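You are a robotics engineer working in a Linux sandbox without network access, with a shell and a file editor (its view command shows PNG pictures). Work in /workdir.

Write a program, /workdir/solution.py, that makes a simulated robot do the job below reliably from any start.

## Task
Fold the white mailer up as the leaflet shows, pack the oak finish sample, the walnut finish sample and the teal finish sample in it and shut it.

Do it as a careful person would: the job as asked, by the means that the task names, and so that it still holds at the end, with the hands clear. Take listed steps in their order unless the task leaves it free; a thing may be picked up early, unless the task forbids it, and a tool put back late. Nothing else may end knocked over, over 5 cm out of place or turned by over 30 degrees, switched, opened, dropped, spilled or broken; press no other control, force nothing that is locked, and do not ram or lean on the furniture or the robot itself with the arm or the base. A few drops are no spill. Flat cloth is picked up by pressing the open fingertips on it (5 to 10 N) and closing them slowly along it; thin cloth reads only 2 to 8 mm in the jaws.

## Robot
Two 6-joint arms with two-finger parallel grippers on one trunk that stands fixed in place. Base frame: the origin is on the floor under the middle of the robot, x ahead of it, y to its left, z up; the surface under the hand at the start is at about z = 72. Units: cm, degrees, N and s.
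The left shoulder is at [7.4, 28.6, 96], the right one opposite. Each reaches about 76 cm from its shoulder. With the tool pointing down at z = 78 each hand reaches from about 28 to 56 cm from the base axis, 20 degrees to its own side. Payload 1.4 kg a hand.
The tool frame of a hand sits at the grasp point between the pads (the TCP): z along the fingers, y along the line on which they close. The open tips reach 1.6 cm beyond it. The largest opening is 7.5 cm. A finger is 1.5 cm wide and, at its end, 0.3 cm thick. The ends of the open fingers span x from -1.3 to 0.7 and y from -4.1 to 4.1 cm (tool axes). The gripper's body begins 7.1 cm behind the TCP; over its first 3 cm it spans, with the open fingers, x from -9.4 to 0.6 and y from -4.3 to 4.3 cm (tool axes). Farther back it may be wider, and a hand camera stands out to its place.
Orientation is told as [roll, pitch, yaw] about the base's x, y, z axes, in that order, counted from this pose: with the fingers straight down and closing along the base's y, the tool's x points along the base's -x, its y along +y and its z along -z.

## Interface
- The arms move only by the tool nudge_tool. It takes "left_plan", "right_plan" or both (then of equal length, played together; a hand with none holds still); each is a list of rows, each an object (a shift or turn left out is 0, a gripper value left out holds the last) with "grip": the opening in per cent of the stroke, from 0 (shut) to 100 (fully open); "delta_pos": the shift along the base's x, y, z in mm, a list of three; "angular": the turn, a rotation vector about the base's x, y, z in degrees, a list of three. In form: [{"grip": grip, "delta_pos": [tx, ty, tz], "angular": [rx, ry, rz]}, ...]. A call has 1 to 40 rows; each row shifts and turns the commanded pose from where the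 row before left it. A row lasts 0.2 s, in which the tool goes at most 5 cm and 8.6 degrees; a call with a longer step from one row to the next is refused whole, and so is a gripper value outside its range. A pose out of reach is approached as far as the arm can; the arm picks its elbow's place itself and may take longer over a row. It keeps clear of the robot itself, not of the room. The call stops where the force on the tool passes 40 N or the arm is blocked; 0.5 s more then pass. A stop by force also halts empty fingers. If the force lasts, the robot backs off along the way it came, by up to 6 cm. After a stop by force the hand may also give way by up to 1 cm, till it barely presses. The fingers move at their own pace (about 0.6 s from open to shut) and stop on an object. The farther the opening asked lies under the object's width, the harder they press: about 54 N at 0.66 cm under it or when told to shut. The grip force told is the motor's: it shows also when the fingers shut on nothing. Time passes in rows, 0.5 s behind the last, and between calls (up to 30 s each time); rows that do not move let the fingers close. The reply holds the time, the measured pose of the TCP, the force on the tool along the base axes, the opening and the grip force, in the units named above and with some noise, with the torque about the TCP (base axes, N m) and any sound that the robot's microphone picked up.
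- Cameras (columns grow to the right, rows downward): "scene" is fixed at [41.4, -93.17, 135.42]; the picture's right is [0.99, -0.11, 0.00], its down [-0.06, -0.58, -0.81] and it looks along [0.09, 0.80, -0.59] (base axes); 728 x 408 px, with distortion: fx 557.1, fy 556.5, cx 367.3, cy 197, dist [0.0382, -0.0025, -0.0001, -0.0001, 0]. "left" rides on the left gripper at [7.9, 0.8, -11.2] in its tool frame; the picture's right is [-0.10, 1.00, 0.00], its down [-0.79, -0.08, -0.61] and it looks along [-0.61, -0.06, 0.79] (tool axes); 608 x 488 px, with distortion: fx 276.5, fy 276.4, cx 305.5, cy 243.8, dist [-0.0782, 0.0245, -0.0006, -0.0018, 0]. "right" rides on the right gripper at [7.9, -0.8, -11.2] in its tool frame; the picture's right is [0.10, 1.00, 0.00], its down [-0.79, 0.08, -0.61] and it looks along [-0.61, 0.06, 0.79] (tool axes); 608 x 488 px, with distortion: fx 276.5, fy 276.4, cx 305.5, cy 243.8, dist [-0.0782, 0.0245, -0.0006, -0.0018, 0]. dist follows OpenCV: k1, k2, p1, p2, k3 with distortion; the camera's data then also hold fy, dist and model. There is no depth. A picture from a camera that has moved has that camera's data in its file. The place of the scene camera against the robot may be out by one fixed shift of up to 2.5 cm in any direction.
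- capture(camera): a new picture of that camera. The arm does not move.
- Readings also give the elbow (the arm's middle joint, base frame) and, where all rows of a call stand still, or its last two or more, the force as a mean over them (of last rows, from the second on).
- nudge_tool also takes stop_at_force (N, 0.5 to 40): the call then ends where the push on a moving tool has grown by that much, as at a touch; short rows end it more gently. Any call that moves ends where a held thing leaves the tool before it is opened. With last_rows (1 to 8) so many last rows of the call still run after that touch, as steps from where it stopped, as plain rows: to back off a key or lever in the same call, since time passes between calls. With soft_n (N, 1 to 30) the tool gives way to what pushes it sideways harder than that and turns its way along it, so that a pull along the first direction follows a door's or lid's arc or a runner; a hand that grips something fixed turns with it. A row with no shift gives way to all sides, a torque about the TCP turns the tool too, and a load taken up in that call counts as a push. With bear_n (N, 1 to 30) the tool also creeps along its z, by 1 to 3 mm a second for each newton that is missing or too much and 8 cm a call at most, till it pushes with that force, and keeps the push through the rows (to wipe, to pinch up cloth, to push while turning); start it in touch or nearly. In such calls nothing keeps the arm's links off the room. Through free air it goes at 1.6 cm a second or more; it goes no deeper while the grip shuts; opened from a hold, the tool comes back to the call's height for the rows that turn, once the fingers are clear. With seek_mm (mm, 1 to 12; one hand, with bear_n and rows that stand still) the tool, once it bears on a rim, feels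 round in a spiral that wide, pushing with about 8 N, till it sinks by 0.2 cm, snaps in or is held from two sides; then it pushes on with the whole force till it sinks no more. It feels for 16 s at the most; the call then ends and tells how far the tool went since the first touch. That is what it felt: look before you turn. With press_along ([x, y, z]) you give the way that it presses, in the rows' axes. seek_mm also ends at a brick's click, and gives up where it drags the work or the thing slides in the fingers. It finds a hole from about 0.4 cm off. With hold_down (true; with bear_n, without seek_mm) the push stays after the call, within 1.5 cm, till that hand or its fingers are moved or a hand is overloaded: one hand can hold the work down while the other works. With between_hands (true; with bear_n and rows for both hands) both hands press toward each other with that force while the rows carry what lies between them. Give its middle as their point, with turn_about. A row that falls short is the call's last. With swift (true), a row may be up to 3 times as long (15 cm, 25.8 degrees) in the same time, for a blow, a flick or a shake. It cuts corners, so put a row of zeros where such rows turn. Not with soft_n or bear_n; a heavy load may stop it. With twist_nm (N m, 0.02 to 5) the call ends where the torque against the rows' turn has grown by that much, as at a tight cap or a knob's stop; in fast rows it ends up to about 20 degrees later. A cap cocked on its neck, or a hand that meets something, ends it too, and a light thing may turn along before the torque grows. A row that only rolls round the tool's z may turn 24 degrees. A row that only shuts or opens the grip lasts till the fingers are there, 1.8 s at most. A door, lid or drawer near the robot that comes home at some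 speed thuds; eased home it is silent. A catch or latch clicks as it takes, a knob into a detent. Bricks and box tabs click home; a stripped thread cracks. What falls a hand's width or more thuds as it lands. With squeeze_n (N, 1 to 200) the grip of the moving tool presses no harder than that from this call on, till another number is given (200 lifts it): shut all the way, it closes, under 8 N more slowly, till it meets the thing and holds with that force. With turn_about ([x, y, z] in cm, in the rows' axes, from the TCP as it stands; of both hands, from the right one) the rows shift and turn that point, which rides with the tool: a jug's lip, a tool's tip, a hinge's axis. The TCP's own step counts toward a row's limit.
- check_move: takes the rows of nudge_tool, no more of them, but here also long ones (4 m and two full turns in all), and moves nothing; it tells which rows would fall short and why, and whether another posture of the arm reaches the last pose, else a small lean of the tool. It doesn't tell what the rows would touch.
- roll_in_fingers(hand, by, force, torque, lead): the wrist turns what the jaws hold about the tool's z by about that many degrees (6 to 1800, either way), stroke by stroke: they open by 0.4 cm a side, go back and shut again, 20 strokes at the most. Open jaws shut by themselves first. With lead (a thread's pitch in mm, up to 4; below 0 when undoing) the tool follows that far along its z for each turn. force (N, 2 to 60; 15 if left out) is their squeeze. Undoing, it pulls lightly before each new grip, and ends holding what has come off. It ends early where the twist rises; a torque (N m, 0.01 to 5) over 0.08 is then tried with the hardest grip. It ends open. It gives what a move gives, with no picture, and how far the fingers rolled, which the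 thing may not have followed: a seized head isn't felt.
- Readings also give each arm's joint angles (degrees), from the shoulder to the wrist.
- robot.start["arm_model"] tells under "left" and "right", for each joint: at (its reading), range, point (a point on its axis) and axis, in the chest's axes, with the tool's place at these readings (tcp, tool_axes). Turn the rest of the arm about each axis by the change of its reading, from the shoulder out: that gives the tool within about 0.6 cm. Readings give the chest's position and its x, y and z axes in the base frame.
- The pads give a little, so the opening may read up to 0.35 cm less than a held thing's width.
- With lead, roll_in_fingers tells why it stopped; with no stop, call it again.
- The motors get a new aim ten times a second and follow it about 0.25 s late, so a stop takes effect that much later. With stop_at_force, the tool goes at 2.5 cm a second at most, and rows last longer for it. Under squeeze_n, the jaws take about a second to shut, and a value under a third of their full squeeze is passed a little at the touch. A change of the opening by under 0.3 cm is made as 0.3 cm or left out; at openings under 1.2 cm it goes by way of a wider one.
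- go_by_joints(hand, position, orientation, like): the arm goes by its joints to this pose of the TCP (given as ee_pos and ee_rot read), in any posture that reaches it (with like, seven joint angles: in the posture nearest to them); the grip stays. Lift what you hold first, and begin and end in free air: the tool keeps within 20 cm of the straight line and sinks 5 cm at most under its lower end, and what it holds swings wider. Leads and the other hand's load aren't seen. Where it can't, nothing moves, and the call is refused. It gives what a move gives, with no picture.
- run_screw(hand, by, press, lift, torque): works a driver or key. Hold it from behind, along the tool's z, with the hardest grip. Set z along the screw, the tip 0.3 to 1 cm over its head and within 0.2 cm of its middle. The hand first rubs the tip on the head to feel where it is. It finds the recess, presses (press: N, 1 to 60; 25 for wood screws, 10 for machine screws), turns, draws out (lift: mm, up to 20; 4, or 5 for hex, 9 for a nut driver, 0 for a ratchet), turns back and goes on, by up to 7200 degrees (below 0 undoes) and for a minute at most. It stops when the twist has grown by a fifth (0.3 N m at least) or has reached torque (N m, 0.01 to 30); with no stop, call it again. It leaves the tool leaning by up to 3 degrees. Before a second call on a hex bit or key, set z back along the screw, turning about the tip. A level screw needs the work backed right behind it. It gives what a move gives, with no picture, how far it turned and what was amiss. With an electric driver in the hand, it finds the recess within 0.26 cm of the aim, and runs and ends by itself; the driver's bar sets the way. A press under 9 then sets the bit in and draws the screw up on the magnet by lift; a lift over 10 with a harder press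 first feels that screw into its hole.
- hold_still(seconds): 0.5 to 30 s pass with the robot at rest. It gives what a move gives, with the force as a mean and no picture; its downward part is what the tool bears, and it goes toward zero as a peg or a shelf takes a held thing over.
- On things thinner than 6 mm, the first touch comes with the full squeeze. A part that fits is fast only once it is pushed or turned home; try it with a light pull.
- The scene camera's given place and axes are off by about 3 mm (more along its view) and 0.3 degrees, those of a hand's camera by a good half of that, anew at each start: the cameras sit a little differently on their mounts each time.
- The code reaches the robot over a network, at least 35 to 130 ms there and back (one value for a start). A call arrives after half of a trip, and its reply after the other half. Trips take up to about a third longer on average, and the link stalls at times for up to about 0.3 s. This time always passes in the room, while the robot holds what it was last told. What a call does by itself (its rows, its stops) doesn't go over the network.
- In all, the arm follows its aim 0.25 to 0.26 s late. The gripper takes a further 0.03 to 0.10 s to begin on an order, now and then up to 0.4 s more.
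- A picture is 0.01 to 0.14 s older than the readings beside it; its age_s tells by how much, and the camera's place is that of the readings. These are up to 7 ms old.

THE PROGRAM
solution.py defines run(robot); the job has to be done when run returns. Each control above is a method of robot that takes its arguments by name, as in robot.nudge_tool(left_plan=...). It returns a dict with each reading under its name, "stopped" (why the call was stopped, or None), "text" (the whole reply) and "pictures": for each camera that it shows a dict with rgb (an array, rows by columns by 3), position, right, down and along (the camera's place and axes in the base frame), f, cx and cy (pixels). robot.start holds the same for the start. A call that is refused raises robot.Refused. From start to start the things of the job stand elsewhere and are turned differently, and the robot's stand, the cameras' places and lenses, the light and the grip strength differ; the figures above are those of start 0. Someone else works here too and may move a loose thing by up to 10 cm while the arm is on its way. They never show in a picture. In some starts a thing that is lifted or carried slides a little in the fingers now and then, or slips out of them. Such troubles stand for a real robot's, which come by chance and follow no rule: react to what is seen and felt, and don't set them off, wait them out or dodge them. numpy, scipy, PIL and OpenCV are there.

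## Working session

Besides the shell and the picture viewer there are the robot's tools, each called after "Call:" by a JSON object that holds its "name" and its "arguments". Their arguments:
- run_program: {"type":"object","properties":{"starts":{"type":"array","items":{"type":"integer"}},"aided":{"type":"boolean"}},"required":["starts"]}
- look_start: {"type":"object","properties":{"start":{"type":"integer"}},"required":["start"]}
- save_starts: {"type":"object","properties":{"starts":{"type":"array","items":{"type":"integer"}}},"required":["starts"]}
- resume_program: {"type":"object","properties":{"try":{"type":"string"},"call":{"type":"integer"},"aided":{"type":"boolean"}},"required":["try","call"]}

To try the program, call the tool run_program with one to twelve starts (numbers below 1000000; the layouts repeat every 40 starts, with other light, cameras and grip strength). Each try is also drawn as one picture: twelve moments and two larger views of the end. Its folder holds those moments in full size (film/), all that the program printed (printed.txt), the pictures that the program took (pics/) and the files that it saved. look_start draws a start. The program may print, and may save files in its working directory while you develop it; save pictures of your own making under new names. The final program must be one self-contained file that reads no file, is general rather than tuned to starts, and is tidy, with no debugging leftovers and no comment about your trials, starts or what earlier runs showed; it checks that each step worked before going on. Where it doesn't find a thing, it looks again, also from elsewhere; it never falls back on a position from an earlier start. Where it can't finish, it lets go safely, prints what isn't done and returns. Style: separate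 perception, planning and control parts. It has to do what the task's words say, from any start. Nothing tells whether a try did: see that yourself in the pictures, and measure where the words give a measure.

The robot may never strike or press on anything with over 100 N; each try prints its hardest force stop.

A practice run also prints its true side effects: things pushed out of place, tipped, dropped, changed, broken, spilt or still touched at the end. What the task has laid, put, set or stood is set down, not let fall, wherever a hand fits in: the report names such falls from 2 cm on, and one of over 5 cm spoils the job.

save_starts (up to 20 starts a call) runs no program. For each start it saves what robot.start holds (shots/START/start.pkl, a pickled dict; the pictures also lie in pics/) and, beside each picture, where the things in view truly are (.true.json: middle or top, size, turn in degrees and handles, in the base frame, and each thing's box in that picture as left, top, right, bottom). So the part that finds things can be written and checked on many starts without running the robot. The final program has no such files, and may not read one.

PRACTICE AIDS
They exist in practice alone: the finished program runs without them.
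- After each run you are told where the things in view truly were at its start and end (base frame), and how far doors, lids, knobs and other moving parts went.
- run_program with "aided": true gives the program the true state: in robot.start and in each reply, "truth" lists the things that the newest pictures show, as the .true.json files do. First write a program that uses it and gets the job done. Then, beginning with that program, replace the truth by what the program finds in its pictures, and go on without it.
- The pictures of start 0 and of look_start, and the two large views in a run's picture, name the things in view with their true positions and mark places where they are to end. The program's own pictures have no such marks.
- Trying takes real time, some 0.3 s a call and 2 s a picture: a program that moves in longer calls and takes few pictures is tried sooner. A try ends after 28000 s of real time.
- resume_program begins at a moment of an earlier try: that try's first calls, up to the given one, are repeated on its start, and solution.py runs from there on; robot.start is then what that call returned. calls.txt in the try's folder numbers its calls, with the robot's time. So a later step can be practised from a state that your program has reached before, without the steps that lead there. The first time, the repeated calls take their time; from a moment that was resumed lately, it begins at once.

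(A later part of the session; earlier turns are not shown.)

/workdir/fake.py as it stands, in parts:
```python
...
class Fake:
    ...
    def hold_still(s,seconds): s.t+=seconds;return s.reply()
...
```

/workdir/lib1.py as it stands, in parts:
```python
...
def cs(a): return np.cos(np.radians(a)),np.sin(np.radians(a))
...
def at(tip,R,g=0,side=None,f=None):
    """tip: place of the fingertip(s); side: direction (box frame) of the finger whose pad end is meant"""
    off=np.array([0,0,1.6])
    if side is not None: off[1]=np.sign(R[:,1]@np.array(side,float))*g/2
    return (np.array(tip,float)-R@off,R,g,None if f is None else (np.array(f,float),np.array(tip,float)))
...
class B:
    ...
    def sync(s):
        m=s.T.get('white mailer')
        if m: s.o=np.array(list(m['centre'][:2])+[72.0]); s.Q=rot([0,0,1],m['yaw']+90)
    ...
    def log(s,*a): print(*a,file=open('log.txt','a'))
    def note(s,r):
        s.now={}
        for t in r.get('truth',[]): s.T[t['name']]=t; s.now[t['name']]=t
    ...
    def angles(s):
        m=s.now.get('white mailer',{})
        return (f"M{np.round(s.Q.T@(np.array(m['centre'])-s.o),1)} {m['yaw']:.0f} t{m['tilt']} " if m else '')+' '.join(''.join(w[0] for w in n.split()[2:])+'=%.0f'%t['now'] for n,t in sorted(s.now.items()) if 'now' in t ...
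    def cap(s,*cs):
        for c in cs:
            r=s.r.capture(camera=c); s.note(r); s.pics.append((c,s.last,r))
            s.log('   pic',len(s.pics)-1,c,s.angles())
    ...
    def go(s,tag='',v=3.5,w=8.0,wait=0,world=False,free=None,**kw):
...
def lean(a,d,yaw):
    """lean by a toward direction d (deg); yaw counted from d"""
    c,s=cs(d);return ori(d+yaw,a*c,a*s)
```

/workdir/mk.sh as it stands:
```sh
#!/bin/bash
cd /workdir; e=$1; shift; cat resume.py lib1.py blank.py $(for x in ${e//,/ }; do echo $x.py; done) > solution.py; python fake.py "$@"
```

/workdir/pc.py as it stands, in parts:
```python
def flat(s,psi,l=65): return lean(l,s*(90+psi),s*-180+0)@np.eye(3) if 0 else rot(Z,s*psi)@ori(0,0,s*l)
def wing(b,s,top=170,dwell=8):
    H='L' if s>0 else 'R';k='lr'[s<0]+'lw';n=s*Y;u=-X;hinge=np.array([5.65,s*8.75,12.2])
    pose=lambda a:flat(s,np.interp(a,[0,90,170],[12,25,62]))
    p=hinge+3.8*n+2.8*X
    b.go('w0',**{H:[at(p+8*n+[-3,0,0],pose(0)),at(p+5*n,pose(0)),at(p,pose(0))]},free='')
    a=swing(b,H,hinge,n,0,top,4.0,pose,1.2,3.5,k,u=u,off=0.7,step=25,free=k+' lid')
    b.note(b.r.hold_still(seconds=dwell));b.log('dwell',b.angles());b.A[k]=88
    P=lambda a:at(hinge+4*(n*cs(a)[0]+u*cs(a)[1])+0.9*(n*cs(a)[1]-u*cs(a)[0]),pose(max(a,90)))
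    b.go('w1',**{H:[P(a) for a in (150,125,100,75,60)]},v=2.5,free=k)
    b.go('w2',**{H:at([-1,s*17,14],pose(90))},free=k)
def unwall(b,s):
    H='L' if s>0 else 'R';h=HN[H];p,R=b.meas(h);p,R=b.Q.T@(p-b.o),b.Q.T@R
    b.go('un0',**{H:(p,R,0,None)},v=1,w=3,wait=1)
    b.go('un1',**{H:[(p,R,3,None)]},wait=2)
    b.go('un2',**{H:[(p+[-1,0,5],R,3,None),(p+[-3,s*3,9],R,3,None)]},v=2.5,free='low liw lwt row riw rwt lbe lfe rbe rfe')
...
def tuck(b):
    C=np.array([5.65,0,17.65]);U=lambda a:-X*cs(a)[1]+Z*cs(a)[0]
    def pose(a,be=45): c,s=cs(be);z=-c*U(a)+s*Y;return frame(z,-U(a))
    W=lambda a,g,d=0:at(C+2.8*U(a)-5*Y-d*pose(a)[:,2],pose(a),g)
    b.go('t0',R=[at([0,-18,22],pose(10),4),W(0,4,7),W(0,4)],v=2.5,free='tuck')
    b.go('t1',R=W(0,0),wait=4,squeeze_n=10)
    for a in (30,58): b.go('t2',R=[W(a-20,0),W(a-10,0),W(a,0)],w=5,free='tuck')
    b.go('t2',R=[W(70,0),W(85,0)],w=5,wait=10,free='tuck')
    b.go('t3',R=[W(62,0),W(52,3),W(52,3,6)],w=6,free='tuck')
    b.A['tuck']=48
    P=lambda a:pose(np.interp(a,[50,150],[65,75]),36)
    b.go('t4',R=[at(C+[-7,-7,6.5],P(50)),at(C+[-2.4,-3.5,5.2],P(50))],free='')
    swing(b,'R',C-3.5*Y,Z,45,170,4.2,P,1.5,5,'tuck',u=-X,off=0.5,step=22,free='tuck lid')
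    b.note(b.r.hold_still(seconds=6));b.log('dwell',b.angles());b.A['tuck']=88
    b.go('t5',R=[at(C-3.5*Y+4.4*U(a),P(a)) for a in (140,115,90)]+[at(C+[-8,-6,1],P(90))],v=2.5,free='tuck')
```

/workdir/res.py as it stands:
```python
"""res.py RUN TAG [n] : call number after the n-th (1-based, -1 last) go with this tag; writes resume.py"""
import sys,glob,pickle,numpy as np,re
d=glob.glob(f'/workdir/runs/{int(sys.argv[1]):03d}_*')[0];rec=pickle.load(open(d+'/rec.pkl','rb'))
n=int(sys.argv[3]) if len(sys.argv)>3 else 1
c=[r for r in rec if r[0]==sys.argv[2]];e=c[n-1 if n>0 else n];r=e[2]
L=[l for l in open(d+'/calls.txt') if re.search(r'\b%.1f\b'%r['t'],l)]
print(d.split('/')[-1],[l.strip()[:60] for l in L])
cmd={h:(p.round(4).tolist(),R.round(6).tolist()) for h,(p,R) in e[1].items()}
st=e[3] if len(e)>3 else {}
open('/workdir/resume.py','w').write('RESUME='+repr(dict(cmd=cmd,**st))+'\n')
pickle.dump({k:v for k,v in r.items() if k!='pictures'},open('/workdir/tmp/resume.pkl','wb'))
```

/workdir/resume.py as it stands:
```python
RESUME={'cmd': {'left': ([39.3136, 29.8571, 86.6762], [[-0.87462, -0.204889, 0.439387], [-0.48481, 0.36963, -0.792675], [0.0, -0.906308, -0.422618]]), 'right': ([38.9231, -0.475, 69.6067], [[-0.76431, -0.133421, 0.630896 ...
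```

```bash
cd /workdir
python res.py 058 hold 1
python - <<'E'
s=open('pc.py').read()
i=s.index("def wing");j=s.index("def unwall")
s=s[:i]+'''def wing(b,s,dwell=8):
    H='L' if s>0 else 'R';k='lr'[s<0]+'lw';n=s*Y;u=-X
    pose=lambda a:lean(60,s*(90+np.interp(a,[0,75,165],[0,72,72])),-s*90)
    def W(a,F,off=0.5):
        c,sn=cs(a);hinge=np.array([np.interp(a,[0,25,70,110],[5.65,5.1,5.2,5.9]),s*8.75,12.2]);r=np.interp(a,[60,110],[3.2,4.0])
        return at(hinge+r*(n*c+u*sn)+off*(n*sn-u*c),pose(a),f=F*(u*c-n*sn)*(not b.fake))
    p=W(0,0,2.4)
    b.go('w0',**{H:[at([3,s*20,13],pose(0)),at([8,s*17,12.2],pose(0)),p]},free='')
    for A in ((0,15,30,45),(60,75,90),(105,120,135),(150,165)): b.go(k,**{H:[W(a,1.8) for a in A]},v=1.5,free=k)
    b.note(b.r.hold_still(seconds=dwell));b.log('dwell',b.angles());b.A[k]=88
    b.go('w1',**{H:[W(a,0,1) for a in (150,125,100,75)]},v=2.5,free=k)
    b.go('w2',**{H:at([-1,s*15,14],pose(70))},free=k)
'''+s[j:]
s=s.replace("b.go('t4',R=[at(C+[-7,-7,6.5],P(50)),at(C+[-2.4,-3.5,5.2],P(50))],free='')","b.go('t4',R=at(C+[-7,-10,7],P(50)),wait=3,squeeze_n=200,free='');b.go('t4',R=[at(C+[-2.4,-3.5,7],P(50)),at(C+[-2.4,-3.5,5.2],P(50))],free='')")
s+='''def shut(b):
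    C=np.array([5.65,0,6.65]);U=lambda a:-X*cs(a)[1]+Z*cs(a)[0];P=flat(-1,50,50);nf=not b.fake
    lo=-np.sign(P[2,1]);fl='lid tuck llw rlw'
    def top(a,pre=0,F=2):
        c=C+11.15*U(a)-4.5*Y;t=C+9.2*U(a)-U(a+90)*0.15-3.3*Y;k=np.clip((a-46)/12,0,1)
        p=(1-k)*(c-P@[0.65,lo*0.8,-0.6])+k*(t-P@[0.3,lo*0.25,1.6])
        return (p,P,0,(nf*(F*U(a+90)-pre*U(a)),c))
    up=lambda w,d:(w[0]+d,w[1],w[2],None)
    PL=flat(1,62,68);T=lambda x,z,F=0:at([x,4,z],PL,f=F*X*nf)
    b.go('h0',L=T(-11,10),R=[up(top(0),[-4,-6,5]),up(top(0),[0,0,2.5])],free='')
    b.go('h1',R=top(0,4,0),v=1,wait=1,free=fl)
    for A in ((5,10,15),(20,25,30),(37,44,52)):
        b.A['lid']=A[-1];b.go('lid',R=[top(a,np.interp(a,[10,35],[4,0])) for a in A],v=1,free=fl)
    b.cap('left','right','scene')
    b.go('in',L=[T(-7,10),T(-3.9,9.8,2.5)],v=1,wait=1,free=fl)
    b.cap('left','right')
    b.A['lid']=68;b.go('lid',R=[top(a) for a in (58,63,68)],L=[T(-4.1,9,2.5),T(-4.3,8.2,2.5),T(-4.5,7.6,2.5)],v=1,wait=1,free=fl+' fw')
    b.cap('left','right')
    b.go('out',L=T(-10,9),v=2)
    b.go('lid',R=[top(a) for a in (75,82,90)],v=1,wait=1)
    for F in (6,12,20): b.go('hold',R=top(90,0,F),v=0.7,wait=2)
    b.note(b.r.hold_still(seconds=5))
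    b.go('up',R=[top(90,0,0),up(top(90),[0,0,4])],v=1.5)
    b.note(b.r.hold_still(seconds=10));b.cap('left','right','scene')
'''
open('pc.py','w').write(s)
E
cat > e14.py <<'E'
def main(b):
    b.A=dict(fw=90,bw=90,rbe=90,rfe=90,row=90,rwt=90,riw=90,lbe=90,lfe=90,low=90,lwt=90,liw=90,llw=89)
    wing(b,-1)
    tuck(b)
    b.cap('scene','right')
    b.go('away',R=at([-4,-14,21],flat(-1,50,50)))
    unwall(b,1)
    b.cap('left','right');b.sync()
    shut(b)
E
./mk.sh pb,pc,e14 21 -v | grep -v -E '^   (t[0-5]|tuck)'
```

```text
058_start21 ['258 465.1 s nudge_tool']
   w0 ik0.0 arms 15.1 root root plat 14.0 x13 low 12.8 rail card 1.6 r.f2 rlw r[17 67 50 43 32 22] lim28
   rlw ik0.0 arms 15.7 m5 cam plat 14.6 cam low 12.8 rail card 3.1 r.f1 lid r[ 25  34 125 -35  67  76] lim30
   rlw ik0.0 arms 7.1 m5 cam plat 12.9 m4 low 12.8 rail card 3.3 r.f1 lid r[ 41  30 133 -42 105  99] lim19
   rlw ik0.0 arms 4.5 m5 cam plat 12.9 m4 low 12.8 rail card 2.5 r.f1 lid r[ 44  33 126 -38 108 101] lim17
   rlw ik0.0 arms 3.4 m5 cam plat 13.9 m4 low 12.8 rail card 1.0 r.f1 lid r[ 44  36 121 -35 108 101] lim17
   w1 ik0.0 arms 4.0 m5 cam plat 12.8 m4 low 12.8 rail card 2.2 r.f1 lid r[ 39  30 134 -43 103  98] lim17
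   w2 ik0.0 arms 10.7 m5 cam plat 11.2 x13 low 13.7 rail card 6.0 r.f1 lid r[ 32  19 146 -45  94  92] lim23
   away ik0.0 arms 7.7 m5 root plat 7.4 x13 low 14.2 cam  r[ 29   2 132  -3  77  79] lim37
   un0 ik0.0 arms 17.7 m5 cam plat 2.5 cam low 2.2 cam  l[ 25  25 159 -43 112  18] lim16
   un1 ik0.0 arms 17.7 m5 cam plat 2.5 cam low 2.2 cam  l[ 25  25 159 -43 112  18] lim16
!! un2 ik0.0 arms 15.9 m5 cam plat -0.0 x13 low 3.9 cam card 0.2 l.f2 fw l[ 21 -16 163  -7 109  15] lim12
!! h0 ik21.9 arms 6.1 elbow cam plat -3.5 x13 low 0.7 rail card 2.2 r.f2 tuck l[ 23  65 175 -88  90  90] lim0 r[34 34 93  4 82 83] lim35
   h1 ik0.0 arms 6.0 elbow cam plat 19.9 x13 low 19.3 rail card 10.3 r.f2 bw r[34 36 95 -1 82 83] lim35
   lid ik0.0 arms 5.0 elbow cam plat 17.0 x13 low 18.9 rail card 9.8 r.f2 bw r[ 36  32 104  -5  83  84] lim34
   lid ik0.0 arms 4.9 elbow cam plat 14.3 x13 low 17.8 rail card 9.2 r.f2 bw r[ 38  29 111 -10  85  86] lim32
   lid ik0.0 arms 5.3 elbow cam plat 11.1 x13 low 15.0 rail card 7.0 r.f2 fw r[ 41  29 120 -19  87  87] lim31
!! in ik18.0 arms 5.9 cam cam plat -1.6 x13 low 1.9 rail card 0.8 l.f2 fw l[ 13  42 171 -88  80  86] lim0
!! lid ik13.4 arms 6.1 cam cam plat 0.8 cam low 3.0 rail card 2.1 l.f2 low l[ 13  52 173 -88  81  86] lim0 r[ 42  31 124 -25  88  88] lim30
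!! out ik21.7 arms 9.2 cam cam plat -3.4 x13 low 0.5 rail  l[ 21  66 175 -88  88  89] lim0
   lid ik0.0 arms 9.7 elbow cam plat 7.7 cam low 9.3 rail  r[ 43  37 126 -33  89  89] lim29
   hold ik0.0 arms 10.6 m5 cam plat 7.7 cam low 9.3 rail  r[ 43  37 126 -33  89  89] lim29
   hold ik0.0 arms 10.6 m5 cam plat 7.7 cam low 9.3 rail  r[ 43  37 126 -33  89  89] lim29
   hold ik0.0 arms 10.6 m5 cam plat 7.7 cam low 9.3 rail  r[ 43  37 126 -33  89  89] lim29
   up ik0.0 arms 9.4 elbow cam plat 7.7 cam low 9.3 rail  r[ 43  29 125 -25  89  89] lim29
time 99
```

```bash
cd /workdir; ls; cat resume.py; cat mk.sh
```

```text
blank.py
e1.py
e10.py
e11.py
e12.py
e13.py
e14.py
e2.py
e3.py
e4.py
e5.py
e6.py
e6b.py
e7.py
e8.py
e9.py
fake.py
lg.sh
lg2.sh
lg3.sh
lib0.py
lib1.py
mk.sh
model.py
pb.py
pc.py
pics
res.py
resume.py
runs
shots
solution.py
start0
tmp
RESUME={'cmd': {'left': ([34.2496, 22.4278, 74.3785], [[-0.726865, -0.05408, 0.684648], [0.011769, 0.995768, 0.091151], [-0.68668, 0.074312, -0.723152]]), 'right': ([40.8554, -4.7401, 84.4265], [[-0.72338, -0.559778, 0.404191], [-0.525196, 0.826123, 0.204184], [-0.448209, -0.064577, -0.891594]])}, 'o': [42.2, 11.8, 72.0], 'hd': 5.0, 'g': {'left': 0.0, 'right': 7.0}, 'A': {'fw': 90, 'bw': 90, 'rbe': 90, 'rfe': 90, 'row': 90, 'rwt': 90, 'riw': 90, 'lbe': 90, 'lfe': 90, 'low': 90, 'lwt': 90, 'liw': 90, 'llw': 89}}
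#!/bin/bash
cd /workdir; e=$1; shift; cat resume.py lib1.py blank.py $(for x in ${e//,/ }; do echo $x.py; done) > solution.py; python fake.py "$@"
```

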